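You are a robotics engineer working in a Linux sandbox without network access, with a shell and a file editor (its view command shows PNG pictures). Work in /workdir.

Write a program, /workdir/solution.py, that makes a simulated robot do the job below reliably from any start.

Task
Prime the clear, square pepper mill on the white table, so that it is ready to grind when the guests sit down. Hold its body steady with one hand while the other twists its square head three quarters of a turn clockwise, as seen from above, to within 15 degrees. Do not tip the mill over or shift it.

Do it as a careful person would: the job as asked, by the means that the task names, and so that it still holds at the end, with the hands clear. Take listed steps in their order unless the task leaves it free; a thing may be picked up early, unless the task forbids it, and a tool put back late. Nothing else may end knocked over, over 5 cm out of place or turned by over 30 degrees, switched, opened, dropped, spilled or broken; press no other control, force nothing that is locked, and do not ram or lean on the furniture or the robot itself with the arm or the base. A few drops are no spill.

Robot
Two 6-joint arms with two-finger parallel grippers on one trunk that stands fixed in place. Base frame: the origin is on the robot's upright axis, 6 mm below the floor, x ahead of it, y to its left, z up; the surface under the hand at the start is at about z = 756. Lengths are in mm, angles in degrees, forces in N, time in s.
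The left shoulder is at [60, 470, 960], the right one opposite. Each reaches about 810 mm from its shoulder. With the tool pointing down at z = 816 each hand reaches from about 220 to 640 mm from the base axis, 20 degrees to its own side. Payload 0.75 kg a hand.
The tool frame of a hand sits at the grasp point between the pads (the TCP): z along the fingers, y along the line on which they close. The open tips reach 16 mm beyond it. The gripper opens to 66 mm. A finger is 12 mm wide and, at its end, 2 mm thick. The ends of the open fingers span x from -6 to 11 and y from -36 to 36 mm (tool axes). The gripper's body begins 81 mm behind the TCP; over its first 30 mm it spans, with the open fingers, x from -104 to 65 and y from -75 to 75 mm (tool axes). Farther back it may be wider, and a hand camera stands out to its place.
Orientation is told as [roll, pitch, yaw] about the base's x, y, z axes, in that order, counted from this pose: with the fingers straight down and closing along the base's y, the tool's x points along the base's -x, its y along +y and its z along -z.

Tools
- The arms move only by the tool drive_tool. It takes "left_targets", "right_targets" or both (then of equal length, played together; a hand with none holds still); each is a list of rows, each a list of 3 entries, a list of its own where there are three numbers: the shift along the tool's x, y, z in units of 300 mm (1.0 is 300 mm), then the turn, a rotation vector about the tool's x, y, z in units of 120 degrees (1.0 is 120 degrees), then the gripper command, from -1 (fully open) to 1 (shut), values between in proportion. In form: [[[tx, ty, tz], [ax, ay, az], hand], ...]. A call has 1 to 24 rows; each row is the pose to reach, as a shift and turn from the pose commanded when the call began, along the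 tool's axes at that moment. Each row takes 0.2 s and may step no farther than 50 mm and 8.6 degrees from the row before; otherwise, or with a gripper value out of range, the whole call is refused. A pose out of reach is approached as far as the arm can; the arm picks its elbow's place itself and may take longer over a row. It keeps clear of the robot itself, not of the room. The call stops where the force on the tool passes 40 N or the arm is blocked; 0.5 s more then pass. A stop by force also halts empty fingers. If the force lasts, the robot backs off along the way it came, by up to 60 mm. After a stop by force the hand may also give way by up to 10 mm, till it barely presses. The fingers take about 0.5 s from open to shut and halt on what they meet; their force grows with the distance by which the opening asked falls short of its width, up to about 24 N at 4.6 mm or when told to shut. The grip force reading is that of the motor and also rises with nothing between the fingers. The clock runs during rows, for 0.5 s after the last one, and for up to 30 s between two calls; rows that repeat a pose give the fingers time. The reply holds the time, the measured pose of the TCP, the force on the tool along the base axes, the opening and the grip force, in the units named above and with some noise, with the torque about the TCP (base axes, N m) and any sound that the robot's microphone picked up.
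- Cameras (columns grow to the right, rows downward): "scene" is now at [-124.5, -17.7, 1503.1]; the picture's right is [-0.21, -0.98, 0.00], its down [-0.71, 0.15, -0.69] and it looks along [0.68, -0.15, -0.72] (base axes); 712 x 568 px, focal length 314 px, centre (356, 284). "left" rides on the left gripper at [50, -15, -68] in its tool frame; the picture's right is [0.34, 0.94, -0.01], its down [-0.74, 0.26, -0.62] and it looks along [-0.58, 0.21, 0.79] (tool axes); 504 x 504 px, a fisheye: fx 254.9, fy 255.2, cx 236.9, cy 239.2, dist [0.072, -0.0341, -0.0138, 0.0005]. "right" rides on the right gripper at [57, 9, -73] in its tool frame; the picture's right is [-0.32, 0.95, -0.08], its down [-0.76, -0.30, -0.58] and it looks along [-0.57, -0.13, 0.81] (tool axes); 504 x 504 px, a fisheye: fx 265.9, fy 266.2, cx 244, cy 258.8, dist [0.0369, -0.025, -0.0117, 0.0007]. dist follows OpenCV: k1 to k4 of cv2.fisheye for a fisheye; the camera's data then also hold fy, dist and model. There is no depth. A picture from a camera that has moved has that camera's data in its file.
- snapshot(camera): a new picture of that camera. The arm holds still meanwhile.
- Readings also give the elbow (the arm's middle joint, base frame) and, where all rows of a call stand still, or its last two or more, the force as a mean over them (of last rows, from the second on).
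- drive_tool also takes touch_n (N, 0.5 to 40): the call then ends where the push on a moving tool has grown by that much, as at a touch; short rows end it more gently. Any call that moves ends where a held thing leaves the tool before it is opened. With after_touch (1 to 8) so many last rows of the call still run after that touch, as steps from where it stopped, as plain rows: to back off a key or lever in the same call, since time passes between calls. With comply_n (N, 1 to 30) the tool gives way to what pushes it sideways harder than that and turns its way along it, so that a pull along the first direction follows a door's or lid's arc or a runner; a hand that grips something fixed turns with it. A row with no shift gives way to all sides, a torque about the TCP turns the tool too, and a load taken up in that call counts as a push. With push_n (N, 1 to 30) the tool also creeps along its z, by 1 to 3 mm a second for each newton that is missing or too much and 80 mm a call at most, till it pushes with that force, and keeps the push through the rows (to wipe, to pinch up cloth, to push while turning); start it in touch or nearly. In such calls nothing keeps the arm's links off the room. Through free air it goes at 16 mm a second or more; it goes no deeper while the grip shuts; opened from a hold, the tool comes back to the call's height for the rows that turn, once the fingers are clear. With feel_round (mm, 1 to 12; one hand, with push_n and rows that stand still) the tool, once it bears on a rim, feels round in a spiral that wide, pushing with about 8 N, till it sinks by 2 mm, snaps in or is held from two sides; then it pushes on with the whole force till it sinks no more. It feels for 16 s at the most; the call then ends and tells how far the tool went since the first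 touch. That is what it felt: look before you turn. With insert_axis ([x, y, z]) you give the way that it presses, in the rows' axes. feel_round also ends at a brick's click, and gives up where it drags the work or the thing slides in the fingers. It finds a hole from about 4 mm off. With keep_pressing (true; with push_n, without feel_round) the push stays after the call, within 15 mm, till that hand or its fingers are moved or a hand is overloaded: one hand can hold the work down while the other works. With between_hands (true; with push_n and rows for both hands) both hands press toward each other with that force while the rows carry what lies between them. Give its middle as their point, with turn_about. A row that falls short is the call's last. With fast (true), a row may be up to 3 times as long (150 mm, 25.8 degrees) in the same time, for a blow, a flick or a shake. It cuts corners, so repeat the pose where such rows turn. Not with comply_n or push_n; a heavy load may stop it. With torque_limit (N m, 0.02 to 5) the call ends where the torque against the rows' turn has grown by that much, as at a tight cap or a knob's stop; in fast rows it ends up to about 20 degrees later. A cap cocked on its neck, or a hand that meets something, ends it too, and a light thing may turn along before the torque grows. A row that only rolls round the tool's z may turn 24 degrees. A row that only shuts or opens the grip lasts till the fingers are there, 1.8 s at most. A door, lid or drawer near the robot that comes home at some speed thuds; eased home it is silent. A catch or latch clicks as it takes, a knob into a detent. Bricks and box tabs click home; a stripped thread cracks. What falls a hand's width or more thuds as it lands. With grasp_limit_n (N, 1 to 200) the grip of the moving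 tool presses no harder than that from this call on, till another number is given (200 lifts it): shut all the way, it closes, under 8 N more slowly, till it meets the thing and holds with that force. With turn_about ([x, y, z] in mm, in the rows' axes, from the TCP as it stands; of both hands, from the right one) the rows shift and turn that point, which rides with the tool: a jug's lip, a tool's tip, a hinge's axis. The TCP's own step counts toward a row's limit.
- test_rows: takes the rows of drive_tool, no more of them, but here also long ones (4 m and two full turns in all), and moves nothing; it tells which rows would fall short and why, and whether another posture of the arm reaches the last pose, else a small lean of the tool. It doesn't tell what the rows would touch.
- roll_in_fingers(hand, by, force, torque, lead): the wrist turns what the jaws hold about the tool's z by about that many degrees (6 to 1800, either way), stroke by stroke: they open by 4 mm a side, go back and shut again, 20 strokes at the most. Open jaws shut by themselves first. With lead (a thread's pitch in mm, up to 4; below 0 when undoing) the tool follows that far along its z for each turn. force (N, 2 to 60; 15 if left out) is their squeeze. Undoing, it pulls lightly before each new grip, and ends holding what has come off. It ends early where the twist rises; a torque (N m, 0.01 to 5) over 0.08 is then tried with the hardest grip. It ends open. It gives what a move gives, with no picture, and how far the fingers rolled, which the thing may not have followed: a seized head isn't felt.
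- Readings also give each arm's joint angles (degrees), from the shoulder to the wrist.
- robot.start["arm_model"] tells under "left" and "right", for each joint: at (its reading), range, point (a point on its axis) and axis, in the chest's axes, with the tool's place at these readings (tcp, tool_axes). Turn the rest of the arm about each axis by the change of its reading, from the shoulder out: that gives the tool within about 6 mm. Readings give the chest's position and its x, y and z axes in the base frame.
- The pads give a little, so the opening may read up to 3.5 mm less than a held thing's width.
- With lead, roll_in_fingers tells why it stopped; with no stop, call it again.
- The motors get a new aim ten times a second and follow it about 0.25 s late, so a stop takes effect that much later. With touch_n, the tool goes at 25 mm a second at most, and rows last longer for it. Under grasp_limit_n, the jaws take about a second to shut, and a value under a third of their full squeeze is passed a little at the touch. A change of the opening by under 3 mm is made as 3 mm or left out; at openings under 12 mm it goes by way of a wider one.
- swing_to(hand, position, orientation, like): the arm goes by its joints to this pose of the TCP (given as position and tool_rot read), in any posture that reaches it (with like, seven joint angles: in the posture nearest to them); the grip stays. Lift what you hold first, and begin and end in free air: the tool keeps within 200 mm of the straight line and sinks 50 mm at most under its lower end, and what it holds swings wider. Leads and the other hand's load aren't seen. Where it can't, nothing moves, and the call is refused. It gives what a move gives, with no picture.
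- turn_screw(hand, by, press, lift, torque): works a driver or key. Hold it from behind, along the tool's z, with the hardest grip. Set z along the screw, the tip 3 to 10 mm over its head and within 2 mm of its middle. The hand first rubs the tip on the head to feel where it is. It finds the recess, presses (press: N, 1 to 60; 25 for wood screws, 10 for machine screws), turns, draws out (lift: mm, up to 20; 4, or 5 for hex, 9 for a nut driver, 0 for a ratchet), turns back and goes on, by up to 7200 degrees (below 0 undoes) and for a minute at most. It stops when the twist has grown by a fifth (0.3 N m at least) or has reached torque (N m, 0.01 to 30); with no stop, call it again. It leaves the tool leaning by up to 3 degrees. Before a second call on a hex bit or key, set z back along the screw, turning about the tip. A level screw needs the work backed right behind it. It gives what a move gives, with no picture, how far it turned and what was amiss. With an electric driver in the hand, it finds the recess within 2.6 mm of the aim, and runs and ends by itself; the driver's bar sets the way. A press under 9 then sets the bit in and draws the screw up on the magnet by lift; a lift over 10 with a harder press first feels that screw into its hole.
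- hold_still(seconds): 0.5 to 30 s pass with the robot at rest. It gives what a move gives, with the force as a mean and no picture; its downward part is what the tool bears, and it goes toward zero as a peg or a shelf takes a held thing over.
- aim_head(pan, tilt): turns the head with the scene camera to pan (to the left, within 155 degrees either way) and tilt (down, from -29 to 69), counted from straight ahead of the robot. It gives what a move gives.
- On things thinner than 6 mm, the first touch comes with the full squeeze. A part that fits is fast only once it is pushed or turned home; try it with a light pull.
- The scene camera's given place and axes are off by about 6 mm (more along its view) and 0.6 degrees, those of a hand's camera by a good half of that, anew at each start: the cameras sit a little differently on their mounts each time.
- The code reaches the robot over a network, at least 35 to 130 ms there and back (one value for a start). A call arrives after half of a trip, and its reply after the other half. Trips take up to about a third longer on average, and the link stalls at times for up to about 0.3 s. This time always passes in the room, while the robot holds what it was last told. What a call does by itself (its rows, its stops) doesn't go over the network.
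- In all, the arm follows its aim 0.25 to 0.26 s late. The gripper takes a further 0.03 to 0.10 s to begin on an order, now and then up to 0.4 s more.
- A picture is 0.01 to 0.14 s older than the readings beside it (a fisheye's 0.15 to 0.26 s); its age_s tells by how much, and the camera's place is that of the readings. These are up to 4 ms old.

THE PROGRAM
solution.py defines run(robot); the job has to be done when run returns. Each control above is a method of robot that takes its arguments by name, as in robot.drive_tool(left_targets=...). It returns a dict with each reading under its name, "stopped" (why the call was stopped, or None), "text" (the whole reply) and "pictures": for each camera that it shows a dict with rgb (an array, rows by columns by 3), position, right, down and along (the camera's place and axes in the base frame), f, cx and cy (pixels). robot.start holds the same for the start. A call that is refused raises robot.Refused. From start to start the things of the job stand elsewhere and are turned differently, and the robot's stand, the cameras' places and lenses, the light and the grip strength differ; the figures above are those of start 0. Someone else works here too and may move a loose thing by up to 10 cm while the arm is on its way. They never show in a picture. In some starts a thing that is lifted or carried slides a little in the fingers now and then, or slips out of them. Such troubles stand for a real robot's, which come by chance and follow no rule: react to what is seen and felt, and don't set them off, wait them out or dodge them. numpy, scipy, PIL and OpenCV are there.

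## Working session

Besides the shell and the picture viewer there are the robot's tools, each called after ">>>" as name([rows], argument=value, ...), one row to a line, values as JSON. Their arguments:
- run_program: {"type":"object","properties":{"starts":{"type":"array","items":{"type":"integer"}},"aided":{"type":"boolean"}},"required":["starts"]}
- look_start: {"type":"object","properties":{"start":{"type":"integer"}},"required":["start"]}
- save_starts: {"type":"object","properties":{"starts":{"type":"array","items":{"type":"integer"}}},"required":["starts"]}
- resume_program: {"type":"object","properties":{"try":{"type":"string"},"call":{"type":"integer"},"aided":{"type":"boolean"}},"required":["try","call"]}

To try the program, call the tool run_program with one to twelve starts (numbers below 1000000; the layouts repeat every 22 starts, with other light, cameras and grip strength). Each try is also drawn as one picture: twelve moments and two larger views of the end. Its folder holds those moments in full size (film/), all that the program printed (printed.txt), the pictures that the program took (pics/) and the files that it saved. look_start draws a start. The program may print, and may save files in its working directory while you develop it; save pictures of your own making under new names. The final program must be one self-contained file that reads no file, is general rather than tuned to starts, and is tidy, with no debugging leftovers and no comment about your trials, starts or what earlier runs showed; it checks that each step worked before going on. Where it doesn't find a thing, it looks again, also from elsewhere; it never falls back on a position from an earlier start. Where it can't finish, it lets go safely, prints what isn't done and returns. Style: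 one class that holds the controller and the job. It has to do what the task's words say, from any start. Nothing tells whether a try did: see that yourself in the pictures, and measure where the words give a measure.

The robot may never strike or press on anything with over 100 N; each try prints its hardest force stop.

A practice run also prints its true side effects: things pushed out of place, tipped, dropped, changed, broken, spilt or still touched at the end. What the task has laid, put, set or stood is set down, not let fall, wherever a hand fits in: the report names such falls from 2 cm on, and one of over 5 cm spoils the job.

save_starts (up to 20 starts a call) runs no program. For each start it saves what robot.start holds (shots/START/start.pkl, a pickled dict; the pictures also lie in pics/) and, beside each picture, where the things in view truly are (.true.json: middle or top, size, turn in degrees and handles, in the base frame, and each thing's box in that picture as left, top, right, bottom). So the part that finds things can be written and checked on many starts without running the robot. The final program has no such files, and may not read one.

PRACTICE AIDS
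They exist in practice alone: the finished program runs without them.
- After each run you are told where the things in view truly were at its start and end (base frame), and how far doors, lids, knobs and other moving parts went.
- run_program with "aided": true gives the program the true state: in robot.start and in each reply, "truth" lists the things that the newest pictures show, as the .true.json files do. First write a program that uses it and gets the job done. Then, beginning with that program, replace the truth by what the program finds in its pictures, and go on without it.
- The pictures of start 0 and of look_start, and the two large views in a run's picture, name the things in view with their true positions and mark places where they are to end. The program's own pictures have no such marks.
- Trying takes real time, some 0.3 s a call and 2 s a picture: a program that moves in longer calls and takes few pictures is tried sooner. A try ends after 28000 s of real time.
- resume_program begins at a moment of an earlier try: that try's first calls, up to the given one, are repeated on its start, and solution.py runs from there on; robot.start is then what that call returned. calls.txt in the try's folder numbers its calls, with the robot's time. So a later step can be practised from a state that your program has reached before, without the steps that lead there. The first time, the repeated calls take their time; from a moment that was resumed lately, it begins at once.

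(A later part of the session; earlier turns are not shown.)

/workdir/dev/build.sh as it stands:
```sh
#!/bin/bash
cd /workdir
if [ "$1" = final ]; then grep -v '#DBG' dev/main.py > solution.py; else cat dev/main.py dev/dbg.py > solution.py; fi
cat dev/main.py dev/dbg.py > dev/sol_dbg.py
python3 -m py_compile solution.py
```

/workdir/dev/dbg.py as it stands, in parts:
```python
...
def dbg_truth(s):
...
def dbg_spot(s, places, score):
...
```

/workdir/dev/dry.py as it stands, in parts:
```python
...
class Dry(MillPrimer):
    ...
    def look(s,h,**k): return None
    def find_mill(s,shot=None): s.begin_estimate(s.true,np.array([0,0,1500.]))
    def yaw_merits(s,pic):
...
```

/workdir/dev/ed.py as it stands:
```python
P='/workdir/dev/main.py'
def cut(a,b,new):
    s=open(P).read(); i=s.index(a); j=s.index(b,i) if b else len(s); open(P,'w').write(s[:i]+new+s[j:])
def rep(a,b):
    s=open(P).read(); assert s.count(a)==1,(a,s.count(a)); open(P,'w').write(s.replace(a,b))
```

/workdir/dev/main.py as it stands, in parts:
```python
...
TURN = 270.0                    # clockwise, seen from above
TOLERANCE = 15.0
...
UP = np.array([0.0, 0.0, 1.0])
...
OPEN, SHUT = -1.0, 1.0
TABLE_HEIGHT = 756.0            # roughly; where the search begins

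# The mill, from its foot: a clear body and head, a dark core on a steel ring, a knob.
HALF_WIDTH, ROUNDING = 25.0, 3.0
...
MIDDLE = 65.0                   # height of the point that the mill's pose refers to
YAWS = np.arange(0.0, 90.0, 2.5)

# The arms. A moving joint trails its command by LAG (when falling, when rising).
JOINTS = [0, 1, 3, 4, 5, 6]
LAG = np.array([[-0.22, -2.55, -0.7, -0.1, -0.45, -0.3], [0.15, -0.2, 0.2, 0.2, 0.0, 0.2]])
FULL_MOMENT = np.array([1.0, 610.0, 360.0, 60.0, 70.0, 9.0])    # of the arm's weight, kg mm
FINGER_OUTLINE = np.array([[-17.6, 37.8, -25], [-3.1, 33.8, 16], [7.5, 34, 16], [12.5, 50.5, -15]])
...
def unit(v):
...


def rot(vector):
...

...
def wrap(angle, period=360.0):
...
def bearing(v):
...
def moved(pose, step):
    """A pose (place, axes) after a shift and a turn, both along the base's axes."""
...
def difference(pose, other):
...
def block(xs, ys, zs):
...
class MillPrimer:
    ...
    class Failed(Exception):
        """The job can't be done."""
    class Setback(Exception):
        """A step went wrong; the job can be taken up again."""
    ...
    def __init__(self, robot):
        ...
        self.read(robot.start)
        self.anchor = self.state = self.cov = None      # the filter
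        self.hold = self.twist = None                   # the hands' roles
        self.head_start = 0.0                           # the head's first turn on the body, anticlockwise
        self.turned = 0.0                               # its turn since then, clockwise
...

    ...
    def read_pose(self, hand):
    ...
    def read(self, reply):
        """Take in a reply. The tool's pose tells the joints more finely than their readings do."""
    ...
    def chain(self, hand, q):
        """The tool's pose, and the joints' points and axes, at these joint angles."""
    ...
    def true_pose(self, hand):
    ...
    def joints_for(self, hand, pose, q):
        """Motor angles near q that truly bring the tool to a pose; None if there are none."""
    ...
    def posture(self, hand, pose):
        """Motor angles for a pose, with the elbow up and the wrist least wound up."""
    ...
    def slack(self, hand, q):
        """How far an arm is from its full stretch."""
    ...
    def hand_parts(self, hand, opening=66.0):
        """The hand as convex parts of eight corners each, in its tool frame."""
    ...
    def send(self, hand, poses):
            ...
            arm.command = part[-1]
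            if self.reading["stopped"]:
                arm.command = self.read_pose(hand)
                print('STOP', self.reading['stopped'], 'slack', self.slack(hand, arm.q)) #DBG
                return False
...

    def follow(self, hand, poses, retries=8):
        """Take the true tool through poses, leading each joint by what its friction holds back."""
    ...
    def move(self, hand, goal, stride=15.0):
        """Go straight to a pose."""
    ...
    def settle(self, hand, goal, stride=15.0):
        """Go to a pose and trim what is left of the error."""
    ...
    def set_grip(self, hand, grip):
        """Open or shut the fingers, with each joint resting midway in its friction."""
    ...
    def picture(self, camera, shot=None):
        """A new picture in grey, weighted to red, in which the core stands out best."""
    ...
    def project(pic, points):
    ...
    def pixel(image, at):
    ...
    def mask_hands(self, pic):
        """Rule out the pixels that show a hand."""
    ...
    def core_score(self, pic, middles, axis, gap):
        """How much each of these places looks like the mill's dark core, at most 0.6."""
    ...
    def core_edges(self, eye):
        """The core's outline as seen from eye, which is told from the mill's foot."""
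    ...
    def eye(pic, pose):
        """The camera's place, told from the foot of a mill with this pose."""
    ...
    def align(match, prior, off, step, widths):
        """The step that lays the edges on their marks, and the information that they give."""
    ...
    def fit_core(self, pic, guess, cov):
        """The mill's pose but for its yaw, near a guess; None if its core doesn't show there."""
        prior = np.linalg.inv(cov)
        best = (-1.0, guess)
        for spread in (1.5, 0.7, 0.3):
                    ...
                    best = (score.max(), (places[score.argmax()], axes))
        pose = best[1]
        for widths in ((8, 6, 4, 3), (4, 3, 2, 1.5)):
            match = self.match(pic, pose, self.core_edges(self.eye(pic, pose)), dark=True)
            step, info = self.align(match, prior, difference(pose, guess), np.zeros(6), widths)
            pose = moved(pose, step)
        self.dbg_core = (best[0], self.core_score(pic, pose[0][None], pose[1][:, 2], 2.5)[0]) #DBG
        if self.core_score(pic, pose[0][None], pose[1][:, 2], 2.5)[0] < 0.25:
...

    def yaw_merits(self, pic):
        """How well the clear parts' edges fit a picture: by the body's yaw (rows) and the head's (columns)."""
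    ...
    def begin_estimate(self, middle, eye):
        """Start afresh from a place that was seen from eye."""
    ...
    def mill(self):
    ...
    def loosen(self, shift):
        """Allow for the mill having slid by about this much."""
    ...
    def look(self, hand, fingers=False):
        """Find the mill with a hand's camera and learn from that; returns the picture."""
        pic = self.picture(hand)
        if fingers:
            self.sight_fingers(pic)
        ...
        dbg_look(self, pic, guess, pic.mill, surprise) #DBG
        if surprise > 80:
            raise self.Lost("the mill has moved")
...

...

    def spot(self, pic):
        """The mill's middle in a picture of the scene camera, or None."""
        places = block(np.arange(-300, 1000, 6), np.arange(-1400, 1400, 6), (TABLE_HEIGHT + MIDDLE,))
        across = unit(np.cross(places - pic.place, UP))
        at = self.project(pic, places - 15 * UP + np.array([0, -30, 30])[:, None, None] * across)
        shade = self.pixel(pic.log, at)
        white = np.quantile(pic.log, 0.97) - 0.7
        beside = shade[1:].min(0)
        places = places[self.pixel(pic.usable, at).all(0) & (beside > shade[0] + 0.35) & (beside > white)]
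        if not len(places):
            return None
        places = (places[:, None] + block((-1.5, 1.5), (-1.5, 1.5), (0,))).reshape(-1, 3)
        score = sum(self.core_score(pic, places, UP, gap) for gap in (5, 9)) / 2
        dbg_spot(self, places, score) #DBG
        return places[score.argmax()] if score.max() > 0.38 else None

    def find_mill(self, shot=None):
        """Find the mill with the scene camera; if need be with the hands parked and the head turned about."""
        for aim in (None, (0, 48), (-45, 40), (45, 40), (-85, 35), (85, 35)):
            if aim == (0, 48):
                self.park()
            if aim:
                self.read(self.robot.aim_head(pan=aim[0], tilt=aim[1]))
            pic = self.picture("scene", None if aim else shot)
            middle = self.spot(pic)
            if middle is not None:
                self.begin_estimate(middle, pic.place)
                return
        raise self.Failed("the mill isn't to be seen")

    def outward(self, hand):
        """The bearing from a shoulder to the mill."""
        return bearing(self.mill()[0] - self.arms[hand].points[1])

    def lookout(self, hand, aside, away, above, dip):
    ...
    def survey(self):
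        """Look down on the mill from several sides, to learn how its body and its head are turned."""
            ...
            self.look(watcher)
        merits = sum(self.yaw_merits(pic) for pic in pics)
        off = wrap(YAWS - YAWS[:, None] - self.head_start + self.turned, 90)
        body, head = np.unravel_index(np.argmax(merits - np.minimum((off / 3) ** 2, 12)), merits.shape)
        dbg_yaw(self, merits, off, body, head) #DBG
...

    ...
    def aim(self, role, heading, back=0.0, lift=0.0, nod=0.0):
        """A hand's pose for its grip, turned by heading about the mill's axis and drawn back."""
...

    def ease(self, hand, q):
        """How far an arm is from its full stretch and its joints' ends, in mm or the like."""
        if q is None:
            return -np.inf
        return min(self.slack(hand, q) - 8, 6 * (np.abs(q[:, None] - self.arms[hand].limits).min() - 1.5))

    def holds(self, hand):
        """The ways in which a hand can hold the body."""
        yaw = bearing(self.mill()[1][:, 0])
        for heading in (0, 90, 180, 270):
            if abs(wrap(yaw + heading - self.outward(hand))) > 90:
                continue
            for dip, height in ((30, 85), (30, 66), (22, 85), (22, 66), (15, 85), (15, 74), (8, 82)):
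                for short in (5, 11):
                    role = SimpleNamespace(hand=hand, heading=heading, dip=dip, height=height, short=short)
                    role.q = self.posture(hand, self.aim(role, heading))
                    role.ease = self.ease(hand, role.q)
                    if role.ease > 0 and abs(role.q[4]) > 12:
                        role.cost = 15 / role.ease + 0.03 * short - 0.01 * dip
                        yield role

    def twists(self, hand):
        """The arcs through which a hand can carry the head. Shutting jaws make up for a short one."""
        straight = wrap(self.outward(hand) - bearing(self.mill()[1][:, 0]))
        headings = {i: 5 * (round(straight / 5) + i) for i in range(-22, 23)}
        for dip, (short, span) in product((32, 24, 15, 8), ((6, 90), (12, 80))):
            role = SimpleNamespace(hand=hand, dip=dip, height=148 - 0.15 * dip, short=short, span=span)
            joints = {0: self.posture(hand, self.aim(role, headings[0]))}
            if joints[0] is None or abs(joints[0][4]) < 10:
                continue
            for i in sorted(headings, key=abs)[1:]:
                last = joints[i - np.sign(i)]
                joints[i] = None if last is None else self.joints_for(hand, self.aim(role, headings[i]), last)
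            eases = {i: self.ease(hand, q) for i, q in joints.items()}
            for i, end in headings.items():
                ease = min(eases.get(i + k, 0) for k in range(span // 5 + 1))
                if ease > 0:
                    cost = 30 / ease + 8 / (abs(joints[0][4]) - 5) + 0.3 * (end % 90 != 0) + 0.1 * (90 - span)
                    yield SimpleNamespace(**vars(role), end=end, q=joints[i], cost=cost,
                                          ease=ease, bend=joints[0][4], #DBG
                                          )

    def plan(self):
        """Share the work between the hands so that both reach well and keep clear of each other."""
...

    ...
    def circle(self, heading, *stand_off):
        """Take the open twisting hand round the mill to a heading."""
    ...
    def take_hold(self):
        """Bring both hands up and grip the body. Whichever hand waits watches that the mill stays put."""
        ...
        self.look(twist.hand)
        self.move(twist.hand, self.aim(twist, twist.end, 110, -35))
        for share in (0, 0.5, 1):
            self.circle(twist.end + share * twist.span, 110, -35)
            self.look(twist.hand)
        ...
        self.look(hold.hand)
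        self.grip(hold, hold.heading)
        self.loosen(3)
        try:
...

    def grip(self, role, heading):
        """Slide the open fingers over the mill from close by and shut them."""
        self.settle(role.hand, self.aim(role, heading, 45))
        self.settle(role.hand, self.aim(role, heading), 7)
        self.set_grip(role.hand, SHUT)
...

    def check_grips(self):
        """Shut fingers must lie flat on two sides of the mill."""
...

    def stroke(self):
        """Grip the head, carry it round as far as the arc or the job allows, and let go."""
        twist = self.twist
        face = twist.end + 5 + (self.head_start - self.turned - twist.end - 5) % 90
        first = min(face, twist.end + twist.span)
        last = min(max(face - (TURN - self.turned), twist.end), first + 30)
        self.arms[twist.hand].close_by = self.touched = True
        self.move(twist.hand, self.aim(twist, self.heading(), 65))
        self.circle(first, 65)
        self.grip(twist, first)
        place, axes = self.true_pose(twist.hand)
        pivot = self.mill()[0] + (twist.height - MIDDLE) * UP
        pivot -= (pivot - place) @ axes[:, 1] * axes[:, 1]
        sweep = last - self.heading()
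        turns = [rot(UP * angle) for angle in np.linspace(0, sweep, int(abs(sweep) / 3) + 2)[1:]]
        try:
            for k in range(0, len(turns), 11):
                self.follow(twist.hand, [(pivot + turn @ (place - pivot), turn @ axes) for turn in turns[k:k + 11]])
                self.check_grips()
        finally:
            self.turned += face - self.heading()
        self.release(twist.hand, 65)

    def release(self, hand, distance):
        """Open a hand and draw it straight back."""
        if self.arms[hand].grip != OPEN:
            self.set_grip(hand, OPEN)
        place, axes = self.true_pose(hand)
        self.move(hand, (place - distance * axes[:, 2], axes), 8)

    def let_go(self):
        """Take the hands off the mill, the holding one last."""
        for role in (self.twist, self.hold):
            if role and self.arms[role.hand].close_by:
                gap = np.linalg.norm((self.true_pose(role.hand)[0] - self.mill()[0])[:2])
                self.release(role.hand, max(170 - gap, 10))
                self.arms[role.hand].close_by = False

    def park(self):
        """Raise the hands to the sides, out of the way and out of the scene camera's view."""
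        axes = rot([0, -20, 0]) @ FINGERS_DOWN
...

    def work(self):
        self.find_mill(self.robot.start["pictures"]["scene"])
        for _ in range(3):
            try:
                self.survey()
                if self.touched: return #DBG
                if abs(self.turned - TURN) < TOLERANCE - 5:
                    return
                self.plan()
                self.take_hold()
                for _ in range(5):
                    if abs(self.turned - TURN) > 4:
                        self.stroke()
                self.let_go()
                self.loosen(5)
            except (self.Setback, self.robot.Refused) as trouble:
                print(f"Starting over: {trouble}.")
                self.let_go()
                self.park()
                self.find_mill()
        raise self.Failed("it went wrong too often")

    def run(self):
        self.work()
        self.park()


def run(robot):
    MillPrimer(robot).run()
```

```bash
cd /workdir/dev && cp main.py main_v2.py && python3 - <<'EOF'
from ed import *
rep('''TABLE_HEIGHT = 756.0            # roughly; where the search begins
''','''TABLE_HEIGHT = 756.0            # roughly; where the search begins
STAND_FRONT, STAND_TOP = 198.0, 855.0       # the plate that bears the arms, with a margin
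''')
rep('''            if self.reading["stopped"]:
                arm.command = self.read_pose(hand)
                print('STOP\'''','''            if not self.reading["stopped"] and "out of reach" in self.reading["text"]:
                arm.command = self.chain(hand, arm.q + arm.lag)[0]
                print('SHORT', self.reading['text']) #DBG
                raise self.Setback(f"the {hand} arm fell short")
            if self.reading["stopped"]:
                arm.command = self.read_pose(hand)
                print('STOP\'''')
rep('''        pic = self.picture(hand)
        if fingers:''','''        self.read(self.robot.hold_still(seconds=0.7))
        pic = self.picture(hand)
        if fingers:''')
rep('if surprise > 80:','if surprise > 40:')
rep('np.minimum((off / 3) ** 2, 12)','np.minimum((off / 4) ** 2, 6)')
rep('''        for widths in ((8, 6, 4, 3), (4, 3, 2, 1.5)):
            match = self.match(pic, pose, self.core_edges(self.eye(pic, pose)), dark=True)
            step, info = self.align(match, prior, difference(pose, guess), np.zeros(6), widths)
            pose = moved(pose, step)
''','''        for slide, widths in ((0, (8, 6, 4, 3)), (24, (6, 4, 3)), (0, (4, 3, 2, 1.5))):
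            pose = pick(pose[0] + np.arange(-slide, slide + 1)[:, None] * pose[1][:, 2], pose[1])[1]
            match = self.match(pic, pose, self.core_edges(self.eye(pic, pose)), dark=True)
            step, info = self.align(match, prior, difference(pose, guess), np.zeros(6), widths)
            pose = moved(pose, step)
''')
cut('''        prior = np.linalg.inv(cov)
        best = (-1.0''','''        pose = best[1]
''','''        def pick(places, axes):
            off = places - guess[0]
            score = sum(self.core_score(pic, places, axes[:, 2], gap) for gap in (2.5, 5)) / 2
            score -= 0.002 * (off @ np.linalg.inv(cov[:3, :3]) * off).sum(1)
            return score.max(), (places[score.argmax()], axes)

        prior = np.linalg.inv(cov)
        best = (-1.0, guess)
        for spread in (1.5, 0.7, 0.3):
            place, axes = best[1]
            for turn in self.random.multivariate_normal(np.zeros(3), cov[3:, 3:], 8) * [1, 1, 0] * min(spread, 1):
                places = self.random.multivariate_normal(place, cov[:3, :3] * spread ** 2, 700)
                best = max(best, pick(places, rot(turn) @ axes), key=lambda found: found[0])
''')
cut('    def ease(self','    def plan(self','''    def ease(self, hand, q):
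        """How far an arm is from its full stretch and its joints' ends, in mm or the like."""
        if q is None:
            return -np.inf
        return min(self.slack(hand, q) - 8, 6 * (np.abs(q[:, None] - self.arms[hand].limits).min() - 1.5))

    def clears_stand(self, hand, pose):
        points = np.concatenate(self.hand_parts(hand)) @ pose[1].T + pose[0]
        return np.all((points[:, 0] > STAND_FRONT) | (points[:, 2] > STAND_TOP))

    def holds(self, hand):
        """The ways in which a hand can hold the body."""
        yaw = bearing(self.mill()[1][:, 0])
        for heading in (0, 90, 180, 270):
            if abs(wrap(yaw + heading - self.outward(hand))) > 90:
                continue
            for (dip, height), short in product(HOLDS, (5, 11)):
                role = SimpleNamespace(hand=hand, heading=heading, dip=dip, height=height, short=short)
                role.q = self.posture(hand, self.aim(role, heading))
                ease = self.ease(hand, role.q)
                if ease > 0 and abs(role.q[4]) > 12 and self.clears_stand(hand, self.aim(role, heading, 120)):
                    role.cost = 15 / ease + 0.03 * short - 0.01 * dip
                    role.ease = ease #DBG
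                    yield role

    def twists(self, hand):
        """The arcs through which a hand can carry the head: from the heading end + span down to end."""
        straight = wrap(self.outward(hand) - bearing(self.mill()[1][:, 0]))
        headings = {i: 5 * (round(straight / 5) + i) for i in range(-22, 23)}
        for dip, (short, span) in product((32, 24, 15), ((6, 90), (12, 80))):
            role = SimpleNamespace(hand=hand, dip=dip, height=148 - 0.15 * dip, short=short, span=span)
            joints = {0: self.posture(hand, self.aim(role, headings[0]))}
            if joints[0] is None or abs(joints[0][4]) < 10:
                continue
            for i in sorted(headings, key=abs)[1:]:
                last = joints[i - np.sign(i)]
                free = last is not None and self.clears_stand(hand, self.aim(role, headings[i], *LOW_VIEW))
                joints[i] = self.joints_for(hand, self.aim(role, headings[i]), last) if free else None
            eases = {i: self.ease(hand, q) for i, q in joints.items()}
            for i, end in headings.items():
                ease = min(eases.get(i + k, 0) for k in range(span // 5 + 1))
                if ease > 0:
                    cost = 30 / ease + 8 / (abs(joints[0][4]) - 5) + 0.3 * (end % 90 != 0) + 0.1 * (90 - span)
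                    role.ease, role.bend = ease, joints[0][4] #DBG
                    yield SimpleNamespace(**vars(role), end=end, q=joints[i], cost=cost)

''')
rep('''YAWS = np.arange(0.0, 90.0, 2.5)
''','''YAWS = np.arange(0.0, 90.0, 2.5)

# The grips, both from the side with the hand's camera underneath.
HOLDS = ((30, 85), (30, 66), (22, 85), (22, 66), (15, 85), (15, 74), (8, 82))      # the fingers' dip and height
LOW_VIEW = (110, -35)           # drawn back and lowered by this, the twisting hand sees the whole core
''')
rep('self.aim(twist, twist.end, 110, -35)','self.aim(twist, twist.end, *LOW_VIEW)')
rep('twist.span, 110, -35)','twist.span, *LOW_VIEW)')
cut('    def stroke(self','    def park(self','''    def stroke(self):
        """Grip the head, carry it round as far as the arc or the job allows, and open the fingers.

        An arc of less than a quarter turn is made up for by gripping the head a little askew.
        """
        twist, left = self.twist, TURN - self.turned
        skew = (90 - twist.span) / 2
        lowest = twist.end + 4 - skew
        face = lowest + (self.head_start - self.turned - lowest) % 90
        first = min(np.clip(twist.end + left, face, face + skew), twist.end + twist.span)
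        last = np.clip(first - left, twist.end, first + 30)
        self.arms[twist.hand].close_by = self.touched = True
        if self.distance(twist.hand) > 30 or abs(first - self.heading()) > 20:
            self.draw_back(twist.hand, 70)
            self.move(twist.hand, self.aim(twist, self.heading(), 65))
            self.circle(first, 65)
            self.settle(twist.hand, self.aim(twist, first, 45))
        self.grip(twist, first)
        place, axes = self.true_pose(twist.hand)
        pivot = self.mill()[0] + (twist.height - MIDDLE) * UP
        pivot -= (pivot - place) @ axes[:, 1] * axes[:, 1]
        begun = self.heading() if skew else face
        sweep = last - self.heading()
        turns = [rot(UP * angle) for angle in np.linspace(0, sweep, int(abs(sweep) / 3) + 2)[1:]]
        try:
            for k in range(0, len(turns), 11):
                self.follow(twist.hand, [(pivot + turn @ (place - pivot), turn @ axes) for turn in turns[k:k + 11]])
                self.check_grips()
        finally:
            self.turned += begun - self.heading()
        print('STROKE face %.1f first %.1f begun %.1f last %.1f now %.1f turned %.1f' % (*(np.array([face, first, begun, last, self.heading()]) - twist.end), self.turned), self.reading[twist.hand + '_grip_width'], dbg_truth(self)) #DBG
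        self.set_grip(twist.hand, OPEN)

    def distance(self, hand):
        """How far a hand's grasp point is from the mill's axis."""
        return np.linalg.norm((self.true_pose(hand)[0] - self.mill()[0])[:2])

    def draw_back(self, hand, distance):
        """Draw an open hand straight back, until it is about this far from the mill's axis."""
        place, axes = self.true_pose(hand)
        if self.distance(hand) < distance:
            self.move(hand, (place - (distance - self.distance(hand)) * axes[:, 2], axes), 8)

    def let_go(self):
        """Take the hands off the mill, the holding one last."""
        for role in (self.twist, self.hold):
            if role and self.arms[role.hand].close_by:
                if self.arms[role.hand].grip == SHUT:
                    self.set_grip(role.hand, OPEN)
                self.draw_back(role.hand, 170)
                self.arms[role.hand].close_by = False

''')
rep('''        """Slide the open fingers over the mill from close by and shut them."""
        self.settle(role.hand, self.aim(role, heading, 45))
''','''        """Slide the open fingers over the mill from close by and shut them."""
''')
rep('''        self.grip(hold, hold.heading)
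''','''        self.settle(hold.hand, self.aim(hold, hold.heading, 45))
        self.grip(hold, hold.heading)
''')
cut('    def work(self','def run(robot)','''    def work(self):
        """Look at the mill and do what is left of the job, until a look shows that it is done."""
        found = False
        for _ in range(6):
            try:
                self.let_go()
                if not found:
                    self.find_mill()
                found = True
                self.survey()
                if abs(self.turned - TURN) < TOLERANCE - 5:
                    return
                self.plan()
                self.take_hold()
                for _ in range(9):
                    if abs(self.turned - TURN) > 4:
                        self.stroke()
                self.loosen(5)
            except (self.Setback, self.robot.Refused) as trouble:
                print(f"Starting over: {trouble}.")
                found = False
        raise self.Failed("it went wrong too often")

    def run(self):
        try:
            self.work()
            print(f"The mill is primed: its head is turned {self.turned:.0f} degrees clockwise.")
        except self.Failed as trouble:
            print(f"Not done: {trouble}. The head is turned {self.turned:.0f} of {TURN:.0f} degrees.")
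        for _ in range(3):
            try:
                self.let_go()
                self.park()
                return
            except (self.Setback, self.robot.Refused) as trouble:
                print(f"The hands aren't clear yet: {trouble}.")


''')
cut('    def spot(self','    def outward(self','''    def spot(self, pic):
        """The mill's middle in a picture of the scene camera, or None."""
        places = block(np.arange(-300, 1000, 6), np.arange(-1400, 1400, 6), (TABLE_HEIGHT + MIDDLE,))
        across = unit(np.cross(places - pic.place, UP))
        at = self.project(pic, places - 15 * UP + np.array([0, -30, 30])[:, None, None] * across)
        shade = self.pixel(pic.log, at)
        white = np.quantile(pic.log, 0.97) - 0.7
        beside = shade[1:].min(0)
        places = places[self.pixel(pic.usable, at).all(0) & (beside > shade[0] + 0.35) & (beside > white)]
        if not len(places):
            return None
        places = (places[:, None] + block((-1.5, 1.5), (-1.5, 1.5), (0,))).reshape(-1, 3)
        score = sum(self.core_score(pic, places, UP, gap) for gap in (5, 9)) / 2
        for place in self.unconfirmed:
            score[np.linalg.norm(places - place, axis=1) < 40] -= 0.07
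        dbg_spot(self, places, score) #DBG
        return places[score.argmax()] if score.max() > 0.38 else None

    def find_mill(self):
        """Find the mill with the scene camera; if need be with the head turned about."""
        self.park()
        for pan, tilt in (self.robot.start["head pan, tilt"], (0, 48), (-45, 40), (45, 40), (-85, 35), (85, 35)):
            self.robot.aim_head(pan=pan, tilt=tilt)
            self.read(self.robot.hold_still(seconds=0.5))
            pic = self.picture("scene")
            self.mask_hands(pic)
            middle = self.spot(pic)
            if middle is not None:
                self.unconfirmed.append(middle)
                self.begin_estimate(middle, pic.place)
                return
        raise self.Failed("the mill isn't to be seen")

''')
rep('''        self.anchor = self.state = self.cov = None      # the filter
''','''        self.anchor = self.state = self.cov = None      # the filter
        self.unconfirmed = []                           # sightings that the hands' cameras haven't borne out
''')
rep('''        merits = sum(self.yaw_merits(pic) for pic in pics)
''','''        self.unconfirmed.clear()
        merits = sum(self.yaw_merits(pic) for pic in pics)
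''')
EOF
cd .. && bash dev/build.sh && python3 dev/offplan.py plan && python3 - <<'EOF'
import json,glob
print({tuple(json.load(open(f))['things'][0].get('size')) for f in glob.glob('/workdir/shots/*/pics/000_scene.true.json')})
import pickle; print(pickle.load(open('/workdir/shots/0/start.pkl','rb')).keys())
EOF
```

```text
0 [512.0  25.0] PLAN cost 2.95 hold left hd -84 dip 8/82/5 ease 80 q [ 29  55  78 -68 -59  42] | twist dip 15 span 90 end 6 (0) ease 39 bend -25 gap 28
   1.8s1 [426.0 120.0] PLAN cost 2.21 hold right hd 82 dip 8/82/5 ease 59 q [ 49  58  70 -50 -44  36] | twist dip 15 span 90 end -98 (0) ease 174 bend -47 gap 28
   3.0s2 [394.0 -712.0] the hands can't both get at the mill where it stands
   1.6s3 [475.0   9.0] PLAN cost 3.52 hold left hd -65 dip 8/82/5 ease 128 q [ 40  47  97 -31 -52  17] | twist dip 15 span 80 end 25 (0) ease 51 bend -31 gap 29
   2.7s4 [452.0  38.0] PLAN cost 2.27 hold right hd 82 dip 8/82/5 ease 82 q [ 40  54  83 -54 -54  32] | twist dip 15 span 90 end -98 (0) ease 115 bend -39 gap 28
   2.4s5 [397.0 151.0] PLAN cost 4.50 hold left hd -65 dip 8/82/5 ease 176 q [ 28  37 131 -37 -74   6] | twist dip 15 span 80 end 25 (0) ease 21 bend -20 gap 29
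   1.9s6 [507.0  12.0] PLAN cost 2.75 hold left hd -84 dip 8/82/5 ease 75 q [ 31  56  77 -67 -58  41] | twist dip 15 span 90 end 6 (0) ease 50 bend -28 gap 28
   1.7s7 [537.0   9.0] PLAN cost 4.46 hold left hd -71 dip 8/82/11 ease 87 q [ 32  54  81 -52 -50  33] | twist dip 15 span 80 end 14 (85) ease 34 bend -25 gap 29
   2.0s8 [424.0 -131.0] PLAN cost 2.71 hold left hd -98 dip 22/66/11 ease 24 q [ 46  64  51 -95 -47  72] | twist dip 15 span 90 end 22 (30) ease 129 bend -49 gap 32
   2.6s9 [468.0  -4.0] PLAN cost 2.49 hold left hd -103 dip 22/66/5 ease 57 q [ 32  58  64 -98 -62  61] | twist dip 15 span 90 end 7 (20) ease 88 bend -34 gap 30
   2.1s10 [ 87.0 -1118.0] the hands can't both get at the mill where it stands
   1.6s11 [418.0   5.0] PLAN cost 2.21 hold right hd 79 dip 8/82/5 ease 119 q [ 40  48  99 -45 -58  21] | twist dip 15 span 90 end -101 (0) ease 117 bend -39 gap 28
   2.9s12 [510.0  94.0] PLAN cost 2.76 hold right hd 75 dip 8/82/5 ease 35 q [ 42  62  60 -55 -40  43] | twist dip 15 span 90 end -105 (0) ease 63 bend -37 gap 28
   2.1s13 [351.0 -11.0] PLAN cost 2.16 hold left hd -93 dip 22/66/5 ease 151 q [ 44  43 101 -66 -49  33] | twist dip 24 span 90 end 17 (20) ease 152 bend -30 gap 31
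   2.7s14 [537.0 -14.0] PLAN cost 3.41 hold left hd -81 dip 8/82/5 ease 47 q [ 32  60  66 -68 -53  47] | twist dip 15 span 90 end 9 (0) ease 26 bend -27 gap 28
   1.5s15 [457.0  25.0] PLAN cost 2.39 hold right hd 94 dip 8/82/5 ease 63 q [ 35  57  74 -73 -62  44] | twist dip 15 span 90 end -86 (0) ease 96 bend -37 gap 28
   2.3s16 [348.0   7.0] PLAN cost 2.12 hold left hd -80 dip 8/82/5 ease 159 q [ 46  41 113 -38 -63  14] | twist dip 15 span 90 end 10 (0) ease 144 bend -41 gap 28
   2.9s17 [573.0  33.0] PLAN cost 7.26 hold left hd -72 dip 8/82/11 ease 70 q [ 28  56  74 -61 -51  40] | twist dip 15 span 80 end 8 (80) ease 10 bend -18 gap 24
   1.3s18 [445.0   7.0] PLAN cost 2.28 hold right hd 86 dip 8/82/5 ease 102 q [ 36  51  88 -61 -59  33] | twist dip 15 span 90 end -94 (0) ease 110 bend -35 gap 28
   2.4s19 [334.0 -74.0] PLAN cost 2.05 hold left hd -96 dip 22/66/5 ease 121 q [ 50  48  90 -69 -45  40] | twist dip 24 span 90 end 14 (20) ease 212 bend -37 gap 31
   2.7s20 [414.0 -18.0] PLAN cost 2.26 hold left hd -80 dip 8/82/5 ease 127 q [ 42  47  97 -46 -56  24] | twist dip 15 span 90 end 10 (0) ease 132 bend -38 gap 27
   2.9s21 [502.0   1.0] PLAN cost 2.89 hold right hd 103 dip 22/66/5 ease 31 q [  30   63   52 -102  -65   69] | twist dip 15 span 90 end -92 (75) ease 73 bend -29 gap 29
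   2.0s{(50.0, 50.0, 125.0)}
dict_keys(['stopped', 'text', 't', 'left_position', 'left_tool_rot', 'left_force', 'left_torque', 'left_grip_width', 'left_gripper_force', 'left_joint angles', 'left_elbow', 'right_position', 'right_tool_rot', 'right_force', 'right_torque', 'right_grip_width', 'right_gripper_force', 'right_joint angles', 'right_elbow', 'chest position', 'chest axes', 'head pan, tilt', 'pictures', 'arm_model'])
```

```bash
cd /workdir && sed -i 's/def find_mill(s,shot=None): s.begin/def find_mill(s,shot=None): s.park(); s.begin/' dev/dry.py && python3 dev/dry.py 2 3 5 7 8 13 16 17 19 | cut -c1-330
```

```text
2 Not done: the mill stands beyond the left arm's reach and may not be shifted. The head is turned 0 of 270 degrees.
    swings(mill,table,other): pr360/346/999 pl975/346/999 pl975/346/999 pr363/346/999
3 PLAN cost 3.52 hold left hd -65 dip 8/82/5 ease 128 q [ 40  47  97 -31 -52  17] | twist dip 15 span 80 end 25 (0) ease 51 bend -31 gap 29
STROKE face 0.0 first 5.0 begun 5.0 last 0.0 now 0.0 turned 5.0 50 
STROKE face 85.0 first 80.0 begun 80.0 last 0.0 now 0.0 turned 85.0 50 
STROKE face 5.0 first 10.0 begun 10.0 last 0.0 now 0.0 turned 95.0 50 
STROKE face 85.0 first 80.0 begun 80.0 last 0.0 now 0.0 turned 175.0 50 
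STROKE face 5.0 first 10.0 begun 10.0 last 0.0 now 0.0 turned 185.0 50 
STROKE face 85.0 first 80.0 begun 80.0 last 0.0 now 0.0 turned 265.0 50 
STROKE face 5.0 first 5.0 begun 5.0 last 0.0 now 0.0 turned 270.0 50 
The mill is primed: its head is turned 270 degrees clockwise.
    swings(mill,table,other): pr260/349/86 pl258/349/999 sl132/245/999 sr132/245/124 sl86/216/86 sl75/201/86 sr86/216/128 sr75/202/128 tl79/110/184 tr83/216/193 tr99/131/147 sr88/151/143 sl79/58/999 sl79/178/124 sl86/216/86 sl75/201/86 sr86/216/128 sr75/202/128 pr87/216/184 pl86/216/999
    follows min table/other/slack/limit [ 39.9  31.2  58.8  17.3] max step 13.0
5 PLAN cost 4.50 hold left hd -65 dip 8/82/5 ease 176 q [ 28  37 131 -37 -74   6] | twist dip 15 span 80 end 25 (0) ease 21 bend -20 gap 29
STROKE face 0.0 first 5.0 begun 5.0 last 0.0 now -0.0 turned 5.0 50 
STROKE face 85.0 first 80.0 begun 80.0 last 0.0 now -0.0 turned 85.0 50 
STROKE face 5.0 first 10.0 begun 10.0 last 0.0 now -0.0 turned 95.0 50 
STROKE face 85.0 first 80.0 begun 80.0 last 0.0 now -0.0 turned 175.0 50 
STROKE face 5.0 first 10.0 begun 10.0 last 0.0 now -0.0 turned 185.0 50 
STROKE face 85.0 first 80.0 begun 80.0 last 0.0 now -0.0 turned 265.0 50 
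STROKE face 5.0 first 5.0 begun 5.0 last 0.0 now -0.0 turned 270.0 50 
The mill is primed: its head is turned 270 degrees clockwise.
    swings(mill,table,other): pl220/352/999 pr454/352/999 sl130/241/999 sr134/248/135 sl84/212/107 sl77/191/107 sr88/219/140 sr75/207/140 tl84/109/191 tr73/219/188 tr78/135/141 sr96/155/166 sl95/57/999 sl79/132/135 sl84/212/107 sl77/191/107 sr88/219/140 sr75/207/140 pr88/219/191 pl84/212/999
    follows min table/other/slack/limit [ 37.7  38.0  29.6   9.7] max step 17.0
7 PLAN cost 4.55 hold left hd -70 dip 8/82/11 ease 88 q [ 33  53  81 -50 -50  32] | twist dip 15 span 80 end 15 (85) ease 31 bend -25 gap 29
STROKE face 5.0 first 10.0 begun 10.0 last 0.0 now 0.0 turned 10.0 50 
STROKE face 85.0 first 80.0 begun 80.0 last 0.0 now 0.0 turned 90.0 50 
STROKE face 5.0 first 10.0 begun 10.0 last 0.0 now 0.0 turned 100.0 50 
STROKE face 85.0 first 80.0 begun 80.0 last 0.0 now 0.0 turned 180.0 50 
STROKE face 5.0 first 10.0 begun 10.0 last 0.0 now 0.0 turned 190.0 50 
STROKE face 85.0 first 80.0 begun 80.0 last 0.0 now 0.0 turned 270.0 50 
The mill is primed: its head is turned 270 degrees clockwise.
    swings(mill,table,other): pr294/351/52 pl292/351/999 sl133/246/999 sr133/247/110 sl87/217/64 sl75/204/64 sr87/218/116 sr75/205/116 tl81/114/176 tr68/218/169 tr73/138/128 sr93/158/141 sl84/62/999 sl90/209/110 sl87/217/64 sl75/204/64 sr87/218/116 sr75/205/116 pr88/218/176 pl87/217/999
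    follows min table/other/slack/limit [ 44.4  28.6  38.7  12.4] max step 15.0
8 PLAN cost 2.66 hold left hd -98 dip 22/66/11 ease 26 q [ 46  64  51 -94 -46  72] | twist dip 15 span 90 end 22 (30) ease 126 bend -49 gap 32
STROKE face 60.0 first 60.0 begun 60.0 last 0.0 now -0.0 turned 60.0 50 
STROKE face 90.0 first 90.0 begun 90.0 last 0.0 now -0.0 turned 150.0 50 
STROKE face 90.0 first 90.0 begun 90.0 last 0.0 now -0.0 turned 240.0 50 
STROKE face 90.0 first 90.0 begun 90.0 last 60.0 now 60.0 turned 270.0 50 
The mill is primed: its head is turned 270 degrees clockwise.
    swings(mill,table,other): pl236/350/167 pr215/352/999 sr130/242/999 sl134/247/131 sl88/219/97 sl75/206/97 sr84/213/134 sr77/193/134 tl78/157/188 tr67/196/191 tr95/125/180 sl77/104/999 sr87/147/131 sl88/219/97 sl75/206/97 sr84/213/134 sr77/193/134 pl88/219/188 pr84/213/999
    follows min table/other/slack/limit [ 48.4  27.5  37.8   5.8] max step 12.0
13 PLAN cost 2.16 hold left hd -92 dip 22/66/5 ease 152 q [ 44  43 102 -66 -49  33] | twist dip 24 span 90 end 18 (20) ease 150 bend -30 gap 31
STROKE face 70.0 first 70.0 begun 70.0 last 0.0 now 0.0 turned 70.0 50 
STROKE face 90.0 first 90.0 begun 90.0 last 0.0 now 0.0 turned 160.0 50 
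STROKE face 90.0 first 90.0 begun 90.0 last 0.0 now 0.0 turned 250.0 50 
STROKE face 90.0 first 90.0 begun 90.0 last 70.0 now 70.0 turned 270.0 50 
The mill is primed: its head is turned 270 degrees clockwise.
    swings(mill,table,other): pl189/351/54 pr190/350/999 sr130/243/999 sl131/243/149 sl85/214/132 sl76/197/132 sr85/214/154 sr76/195/154 tl77/152/198 tr78/214/999 tr81/170/165 sr96/191/999 sl79/103/149 sl85/214/132 sl76/197/132 sr85/214/154 sr76/195/154 pl85/214/198 pr85/214/999
    follows min table/other/slack/limit [ 44.1  30.5 158.4  26.8] max step 16.0
16 PLAN cost 2.12 hold left hd -80 dip 8/82/5 ease 159 q [ 46  41 113 -38 -63  14] | twist dip 15 span 90 end 10 (0) ease 144 bend -41 gap 28
STROKE face 90.0 first 90.0 begun 90.0 last 0.0 now -0.0 turned 90.0 50 
STROKE face 90.0 first 90.0 begun 90.0 last 0.0 now -0.0 turned 180.0 50 
STROKE face 90.0 first 90.0 begun 90.0 last 0.0 now -0.0 turned 270.0 50 
The mill is primed: its head is turned 270 degrees clockwise.
    swings(mill,table,other): pl188/351/77 pr201/352/999 sl131/243/999 sr131/243/150 sl85/214/134 sl76/196/134 sr85/214/155 sr76/197/155 tl82/107/199 tr68/214/192 tr93/136/142 sr89/157/157 sl86/56/999 sl80/162/150 sl85/214/134 sl76/196/134 sr85/214/155 sr76/197/155 pr85/214/199 pl85/214/999
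    follows min table/other/slack/limit [ 36.8  30.8 152.2  25.7] max step 12.0
17 PLAN cost 6.89 hold left hd -72 dip 8/82/11 ease 69 q [ 27  57  73 -61 -52  41] | twist dip 15 span 80 end 8 (80) ease 12 bend -18 gap 24
STROKE face 10.0 first 15.0 begun 15.0 last 0.0 now -0.0 turned 15.0 50 
STROKE face 85.0 first 80.0 begun 80.0 last 0.0 now -0.0 turned 95.0 50 
STROKE face 5.0 first 10.0 begun 10.0 last 0.0 now -0.0 turned 105.0 50 
STROKE face 85.0 first 80.0 begun 80.0 last 0.0 now -0.0 turned 185.0 50 
STROKE face 5.0 first 10.0 begun 10.0 last 0.0 now -0.0 turned 195.0 50 
STROKE face 85.0 first 80.0 begun 80.0 last 5.0 now 5.0 turned 270.0 50 
The mill is primed: its head is turned 270 degrees clockwise.
    swings(mill,table,other): pr334/350/68 pl315/350/999 sl133/246/999 sr134/248/98 sl87/218/52 sl75/205/52 sr88/219/109 sr75/208/109 tl82/116/172 tr74/219/179 tr80/136/123 sr96/155/148 sl70/62/98 sl87/218/52 sl75/205/52 sr88/219/109 sr75/208/109 pr89/219/172 pl88/218/999
    follows min table/other/slack/limit [ 45.0  23.5  19.5   6.6] max step 18.0
19 PLAN cost 2.05 hold left hd -95 dip 22/66/5 ease 123 q [ 50  48  90 -67 -44  39] | twist dip 24 span 90 end 15 (20) ease 209 bend -37 gap 31
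STROKE face 70.0 first 70.0 begun 70.0 last 0.0 now -0.0 turned 70.0 50 
STROKE face 90.0 first 90.0 begun 90.0 last 0.0 now -0.0 turned 160.0 50 
STROKE face 90.0 first 90.0 begun 90.0 last 0.0 now -0.0 turned 250.0 50 
STROKE face 90.0 first 90.0 begun 90.0 last 70.0 now 70.0 turned 270.0 50 
The mill is primed: its head is turned 270 degrees clockwise.
    swings(mill,table,other): pl199/350/193 pr217/352/999 sr130/242/999 sl131/244/152 sl86/215/135 sl76/200/135 sr84/212/157 sr77/191/157 tl76/149/999 tr71/212/192 tr70/172/158 sr95/192/999 sl80/99/152 sl86/215/135 sl76/200/135 sr84/212/157 sr77/191/157 pl86/216/999 pr84/212/999
    follows min table/other/slack/limit [ 41.1  27.7 140.1  22.0] max step 15.0
```

>>> run_program(starts=[25,27,29,35,38,39,41,30,36,34,31,42], aided=true)

```text
start 25: the program ran to its end; ended at 222 s after 139 calls; force stops 0; side effects: none; picture: runs/011_start25/film.png
truly, at the start (base frame, mm): pepper mill middle [475.0, 9.0, 820.0], turned -65.0 degrees; pepper mill head middle [475.0, 9.0, 900.0], turned to 0.0 degrees (shut 0.0, open 360.0)
truly, at the end (base frame, mm): pepper mill middle [473.0, 8.0, 820.0], turned -65.0 degrees; pepper mill head middle [473.0, 8.0, 900.0], turned to 270.2 degrees (shut 0.0, open 360.0); napkin middle [570.0, -353.0, 778.0], its own corners [[633.0, -434.0, 791.0], [532.0, -447.0, 783.0], [533.0, -443.0, 798.0], [614.0, -440.0, 798.0]], 18% lying open; square plate middle [567.0, -356.0, 770.0], turned 10.0 degrees
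truly, parts that move: pepper mill head turns from 0 (shut) to 360 (open) degrees: 0 at the start, -0.2 to 270.2 on the way, 270.2 at the end

start 27: the program ran to its end; ended at 224 s after 147 calls; force stops 0; side effects: none; picture: runs/011_start27/film.png
truly, at the start (base frame, mm): pepper mill middle [397.0, 151.0, 816.0], turned 25.0 degrees; pepper mill head middle [397.0, 151.0, 896.0], turned to 0.0 degrees (shut 0.0, open 360.0)
truly, at the end (base frame, mm): pepper mill middle [396.0, 152.0, 816.0], turned 25.0 degrees; pepper mill head middle [396.0, 152.0, 896.0], turned to 268.9 degrees (shut 0.0, open 360.0); napkin middle [465.0, -280.0, 775.0], its own corners [[528.0, -360.0, 788.0], [428.0, -374.0, 780.0], [429.0, -370.0, 795.0], [510.0, -366.0, 794.0]], 18% lying open; square plate middle [463.0, -282.0, 767.0], turned 10.0 degrees; paper place mat middle [500.0, -249.0, 755.0], its own corners [[283.0, -434.0, 756.0], [734.0, -385.0, 756.0], [711.0, -70.0, 757.0], [261.0, -119.0, 756.0]], 100% lying open
truly, parts that move: pepper mill head turns from 0 (shut) to 360 (open) degrees: 0 at the start, -0.5 to 268.9 on the way, 268.9 at the end

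start 29: the program ran to its end; ended at 207 s after 137 calls; force stops 0; side effects: none; picture: runs/011_start29/film.png
truly, at the start (base frame, mm): pepper mill middle [537.0, 9.0, 818.0], turned 109.0 degrees; pepper mill head middle [537.0, 9.0, 898.0], turned to -0.0 degrees (shut 0.0, open 360.0)
truly, at the end (base frame, mm): pepper mill middle [536.0, 8.0, 818.0], turned 109.0 degrees; pepper mill head middle [536.0, 8.0, 898.0], turned to 269.7 degrees (shut 0.0, open 360.0)
truly, parts that move: pepper mill head turns from 0 (shut) to 360 (open) degrees: -0 at the start, -0.8 to 269.7 on the way, 269.7 at the end

start 35: the program ran to its end; ended at 207 s after 126 calls; force stops 0; side effects: none; picture: runs/011_start35/film.png
truly, at the start (base frame, mm): pepper mill middle [351.0, -11.0, 804.0], turned -93.0 degrees; pepper mill head middle [351.0, -11.0, 884.0], turned to 0.0 degrees (shut 0.0, open 360.0); napkin middle [436.0, -296.0, 763.0], its own corners [[497.0, -378.0, 776.0], [397.0, -389.0, 768.0], [398.0, -385.0, 783.0], [478.0, -384.0, 782.0]], 18% lying open; square plate middle [434.0, -298.0, 755.0], turned 8.0 degrees; paper place mat middle [472.0, -266.0, 743.0], its own corners [[250.0, -446.0, 744.0], [702.0, -409.0, 744.0], [687.0, -93.0, 745.0], [236.0, -130.0, 744.0]], 100% lying open
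truly, at the end (base frame, mm): pepper mill middle [350.0, -10.0, 804.0], turned -94.0 degrees; pepper mill head middle [350.0, -10.0, 884.0], turned to 270.6 degrees (shut 0.0, open 360.0); napkin middle [436.0, -296.0, 763.0], its own corners [[497.0, -378.0, 776.0], [397.0, -389.0, 768.0], [398.0, -385.0, 783.0], [478.0, -384.0, 782.0]], 18% lying open; square plate middle [434.0, -298.0, 755.0], turned 8.0 degrees; paper place mat middle [472.0, -266.0, 743.0], its own corners [[250.0, -446.0, 744.0], [702.0, -409.0, 744.0], [687.0, -93.0, 745.0], [236.0, -130.0, 744.0]], 100% lying open
truly, parts that move: pepper mill head turns from 0 (shut) to 360 (open) degrees: 0 at the start, 0 to 270.6 on the way, 270.6 at the end

start 38: the program ran to its end; ended at 181 s after 119 calls; force stops 0; side effects: none; picture: runs/011_start38/film.png
truly, at the start (base frame, mm): pepper mill middle [348.0, 7.0, 817.0], turned -170.0 degrees; pepper mill head middle [348.0, 7.0, 897.0], turned to 0.0 degrees (shut 0.0, open 360.0)
truly, at the end (base frame, mm): pepper mill middle [349.0, 8.0, 817.0], turned -170.0 degrees; pepper mill head middle [349.0, 8.0, 897.0], turned to 269.7 degrees (shut 0.0, open 360.0); napkin middle [471.0, -381.0, 776.0], its own corners [[530.0, -465.0, 788.0], [429.0, -474.0, 780.0], [430.0, -470.0, 795.0], [511.0, -470.0, 795.0]], 18% lying open; square plate middle [468.0, -384.0, 768.0], turned 7.0 degrees; paper place mat middle [507.0, -353.0, 756.0], its own corners [[282.0, -527.0, 756.0], [734.0, -500.0, 757.0], [727.0, -184.0, 757.0], [274.0, -211.0, 756.0]], 100% lying open
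truly, parts that move: pepper mill head turns from 0 (shut) to 360 (open) degrees: 0 at the start, 0 to 269.7 on the way, 269.7 at the end

start 39: the program ran to its end; ended at 210 s after 141 calls; force stops 0; side effects: none; picture: runs/011_start39/film.png
truly, at the start (base frame, mm): pepper mill middle [573.0, 33.0, 819.0], turned 18.0 degrees; pepper mill head middle [573.0, 33.0, 898.0], turned to 0.0 degrees (shut 0.0, open 360.0); napkin middle [491.0, -202.0, 777.0], its own corners [[536.0, -294.0, 790.0], [435.0, -286.0, 782.0], [437.0, -282.0, 797.0], [516.0, -296.0, 797.0]], 18% lying open; square plate middle [488.0, -204.0, 769.0], turned -3.0 degrees
truly, at the end (base frame, mm): pepper mill middle [575.0, 33.0, 819.0], turned 16.0 degrees; pepper mill head middle [575.0, 33.0, 898.0], turned to 270.6 degrees (shut 0.0, open 360.0); napkin middle [491.0, -202.0, 777.0], its own corners [[536.0, -294.0, 790.0], [435.0, -286.0, 782.0], [437.0, -282.0, 797.0], [516.0, -296.0, 797.0]], 18% lying open; square plate middle [488.0, -204.0, 769.0], turned -3.0 degrees; paper place mat middle [532.0, -179.0, 758.0], its own corners [[281.0, -314.0, 758.0], [731.0, -363.0, 758.0], [776.0, -50.0, 759.0], [326.0, -1.0, 758.0]], 100% lying open
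truly, parts that move: pepper mill head turns from 0 (shut) to 360 (open) degrees: 0 at the start, -0.4 to 270.6 on the way, 270.6 at the end

start 41: the program ran to its end; ended at 236 s after 155 calls; force stops 0; side effects: none; picture: runs/011_start41/film.png
truly, at the start (base frame, mm): pepper mill middle [334.0, -74.0, 802.0], turned 84.0 degrees; pepper mill head middle [334.0, -74.0, 882.0], turned to 0.0 degrees (shut 0.0, open 360.0); napkin middle [455.0, -332.0, 761.0], its own corners [[516.0, -414.0, 774.0], [415.0, -425.0, 766.0], [416.0, -421.0, 781.0], [497.0, -420.0, 780.0]], 18% lying open; square plate middle [452.0, -334.0, 753.0], turned 8.0 degrees; paper place mat middle [491.0, -302.0, 741.0], its own corners [[269.0, -481.0, 742.0], [720.0, -445.0, 742.0], [706.0, -129.0, 743.0], [255.0, -166.0, 742.0]], 100% lying open
truly, at the end (base frame, mm): pepper mill middle [334.0, -75.0, 802.0], turned 84.0 degrees; pepper mill head middle [334.0, -75.0, 882.0], turned to 271.4 degrees (shut 0.0, open 360.0); napkin middle [455.0, -332.0, 761.0], its own corners [[516.0, -414.0, 774.0], [415.0, -425.0, 766.0], [416.0, -421.0, 781.0], [497.0, -420.0, 780.0]], 18% lying open; square plate middle [452.0, -334.0, 753.0], turned 8.0 degrees; paper place mat middle [491.0, -302.0, 741.0], its own corners [[269.0, -481.0, 742.0], [720.0, -445.0, 742.0], [706.0, -129.0, 743.0], [255.0, -166.0, 742.0]], 100% lying open
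truly, parts that move: pepper mill head turns from 0 (shut) to 360 (open) degrees: 0 at the start, -0.1 to 271.4 on the way, 271.4 at the end

start 30: the program ran to its end; ended at 197 s after 130 calls; force stops 0; side effects: none; picture: runs/011_start30/film.png
truly, at the start (base frame, mm): pepper mill middle [424.0, -132.0, 810.0], turned 82.0 degrees; pepper mill head middle [424.0, -132.0, 890.0], turned to -0.0 degrees (shut 0.0, open 360.0); napkin middle [419.0, -399.0, 769.0], its own corners [[468.0, -489.0, 782.0], [367.0, -485.0, 774.0], [368.0, -482.0, 789.0], [448.0, -491.0, 788.0]], 18% lying open; square plate middle [416.0, -401.0, 761.0], turned 0.0 degrees; paper place mat middle [459.0, -374.0, 749.0], its own corners [[214.0, -521.0, 750.0], [666.0, -548.0, 750.0], [696.0, -233.0, 751.0], [244.0, -206.0, 750.0]], 100% lying open
truly, at the end (base frame, mm): pepper mill middle [424.0, -132.0, 810.0], turned 82.0 degrees; pepper mill head middle [424.0, -132.0, 890.0], turned to 269.5 degrees (shut 0.0, open 360.0); napkin middle [419.0, -399.0, 769.0], its own corners [[468.0, -489.0, 782.0], [367.0, -485.0, 774.0], [368.0, -482.0, 789.0], [448.0, -491.0, 788.0]], 18% lying open; square plate middle [416.0, -401.0, 761.0], turned 0.0 degrees; paper place mat middle [459.0, -374.0, 749.0], its own corners [[214.0, -521.0, 750.0], [666.0, -548.0, 750.0], [696.0, -233.0, 751.0], [244.0, -206.0, 750.0]], 100% lying open
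truly, parts that move: pepper mill head turns from 0 (shut) to 360 (open) degrees: -0 at the start, -0.2 to 269.5 on the way, 269.5 at the end

start 36: the program ran to its end; ended at 189 s after 120 calls; force stops 0; side effects: none; picture: runs/011_start36/film.png
truly, at the start (base frame, mm): pepper mill middle [537.0, -14.0, 817.0], turned -171.0 degrees; pepper mill head middle [537.0, -14.0, 897.0], turned to -0.0 degrees (shut 0.0, open 360.0)
truly, at the end (base frame, mm): pepper mill middle [539.0, -12.0, 817.0], turned -171.0 degrees; pepper mill head middle [539.0, -12.0, 897.0], turned to 270.8 degrees (shut 0.0, open 360.0)
truly, parts that move: pepper mill head turns from 0 (shut) to 360 (open) degrees: -0 at the start, -0 to 270.8 on the way, 270.8 at the end

start 34: the program ran to its end; ended at 195 s after 120 calls; force stops 0; side effects: none; picture: runs/011_start34/film.png
truly, at the start (base frame, mm): pepper mill middle [510.0, 94.0, 820.0], turned 75.0 degrees; pepper mill head middle [510.0, 94.0, 900.0], turned to 0.0 degrees (shut 0.0, open 360.0)
truly, at the end (base frame, mm): pepper mill middle [510.0, 94.0, 820.0], turned 76.0 degrees; pepper mill head middle [510.0, 94.0, 900.0], turned to 270.5 degrees (shut 0.0, open 360.0); napkin middle [488.0, -389.0, 779.0], its own corners [[535.0, -480.0, 791.0], [434.0, -475.0, 783.0], [436.0, -471.0, 799.0], [516.0, -483.0, 798.0]], 18% lying open; square plate middle [485.0, -391.0, 771.0], turned -1.0 degrees; paper place mat middle [529.0, -366.0, 759.0], its own corners [[281.0, -507.0, 760.0], [732.0, -544.0, 760.0], [769.0, -230.0, 761.0], [318.0, -193.0, 760.0]], 100% lying open
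truly, parts that move: pepper mill head turns from 0 (shut) to 360 (open) degrees: 0 at the start, 0 to 270.5 on the way, 270.5 at the end

start 31: the program ran to its end; ended at 181 s after 120 calls; force stops 0; side effects: none; picture: runs/011_start31/film.png
truly, at the start (base frame, mm): pepper mill middle [468.0, -4.0, 811.0], turned 77.0 degrees; pepper mill head middle [468.0, -4.0, 890.0], turned to 0.0 degrees (shut 0.0, open 360.0)
truly, at the end (base frame, mm): pepper mill middle [467.0, -4.0, 811.0], turned 77.0 degrees; pepper mill head middle [467.0, -4.0, 890.0], turned to 269.7 degrees (shut 0.0, open 360.0); napkin middle [568.0, -408.0, 769.0], its own corners [[614.0, -499.0, 782.0], [513.0, -493.0, 774.0], [515.0, -489.0, 789.0], [595.0, -501.0, 789.0]], 18% lying open
truly, parts that move: pepper mill head turns from 0 (shut) to 360 (open) degrees: 0 at the start, -0.1 to 269.7 on the way, 269.7 at the end

start 42: the simulator could not run this start; take another
```

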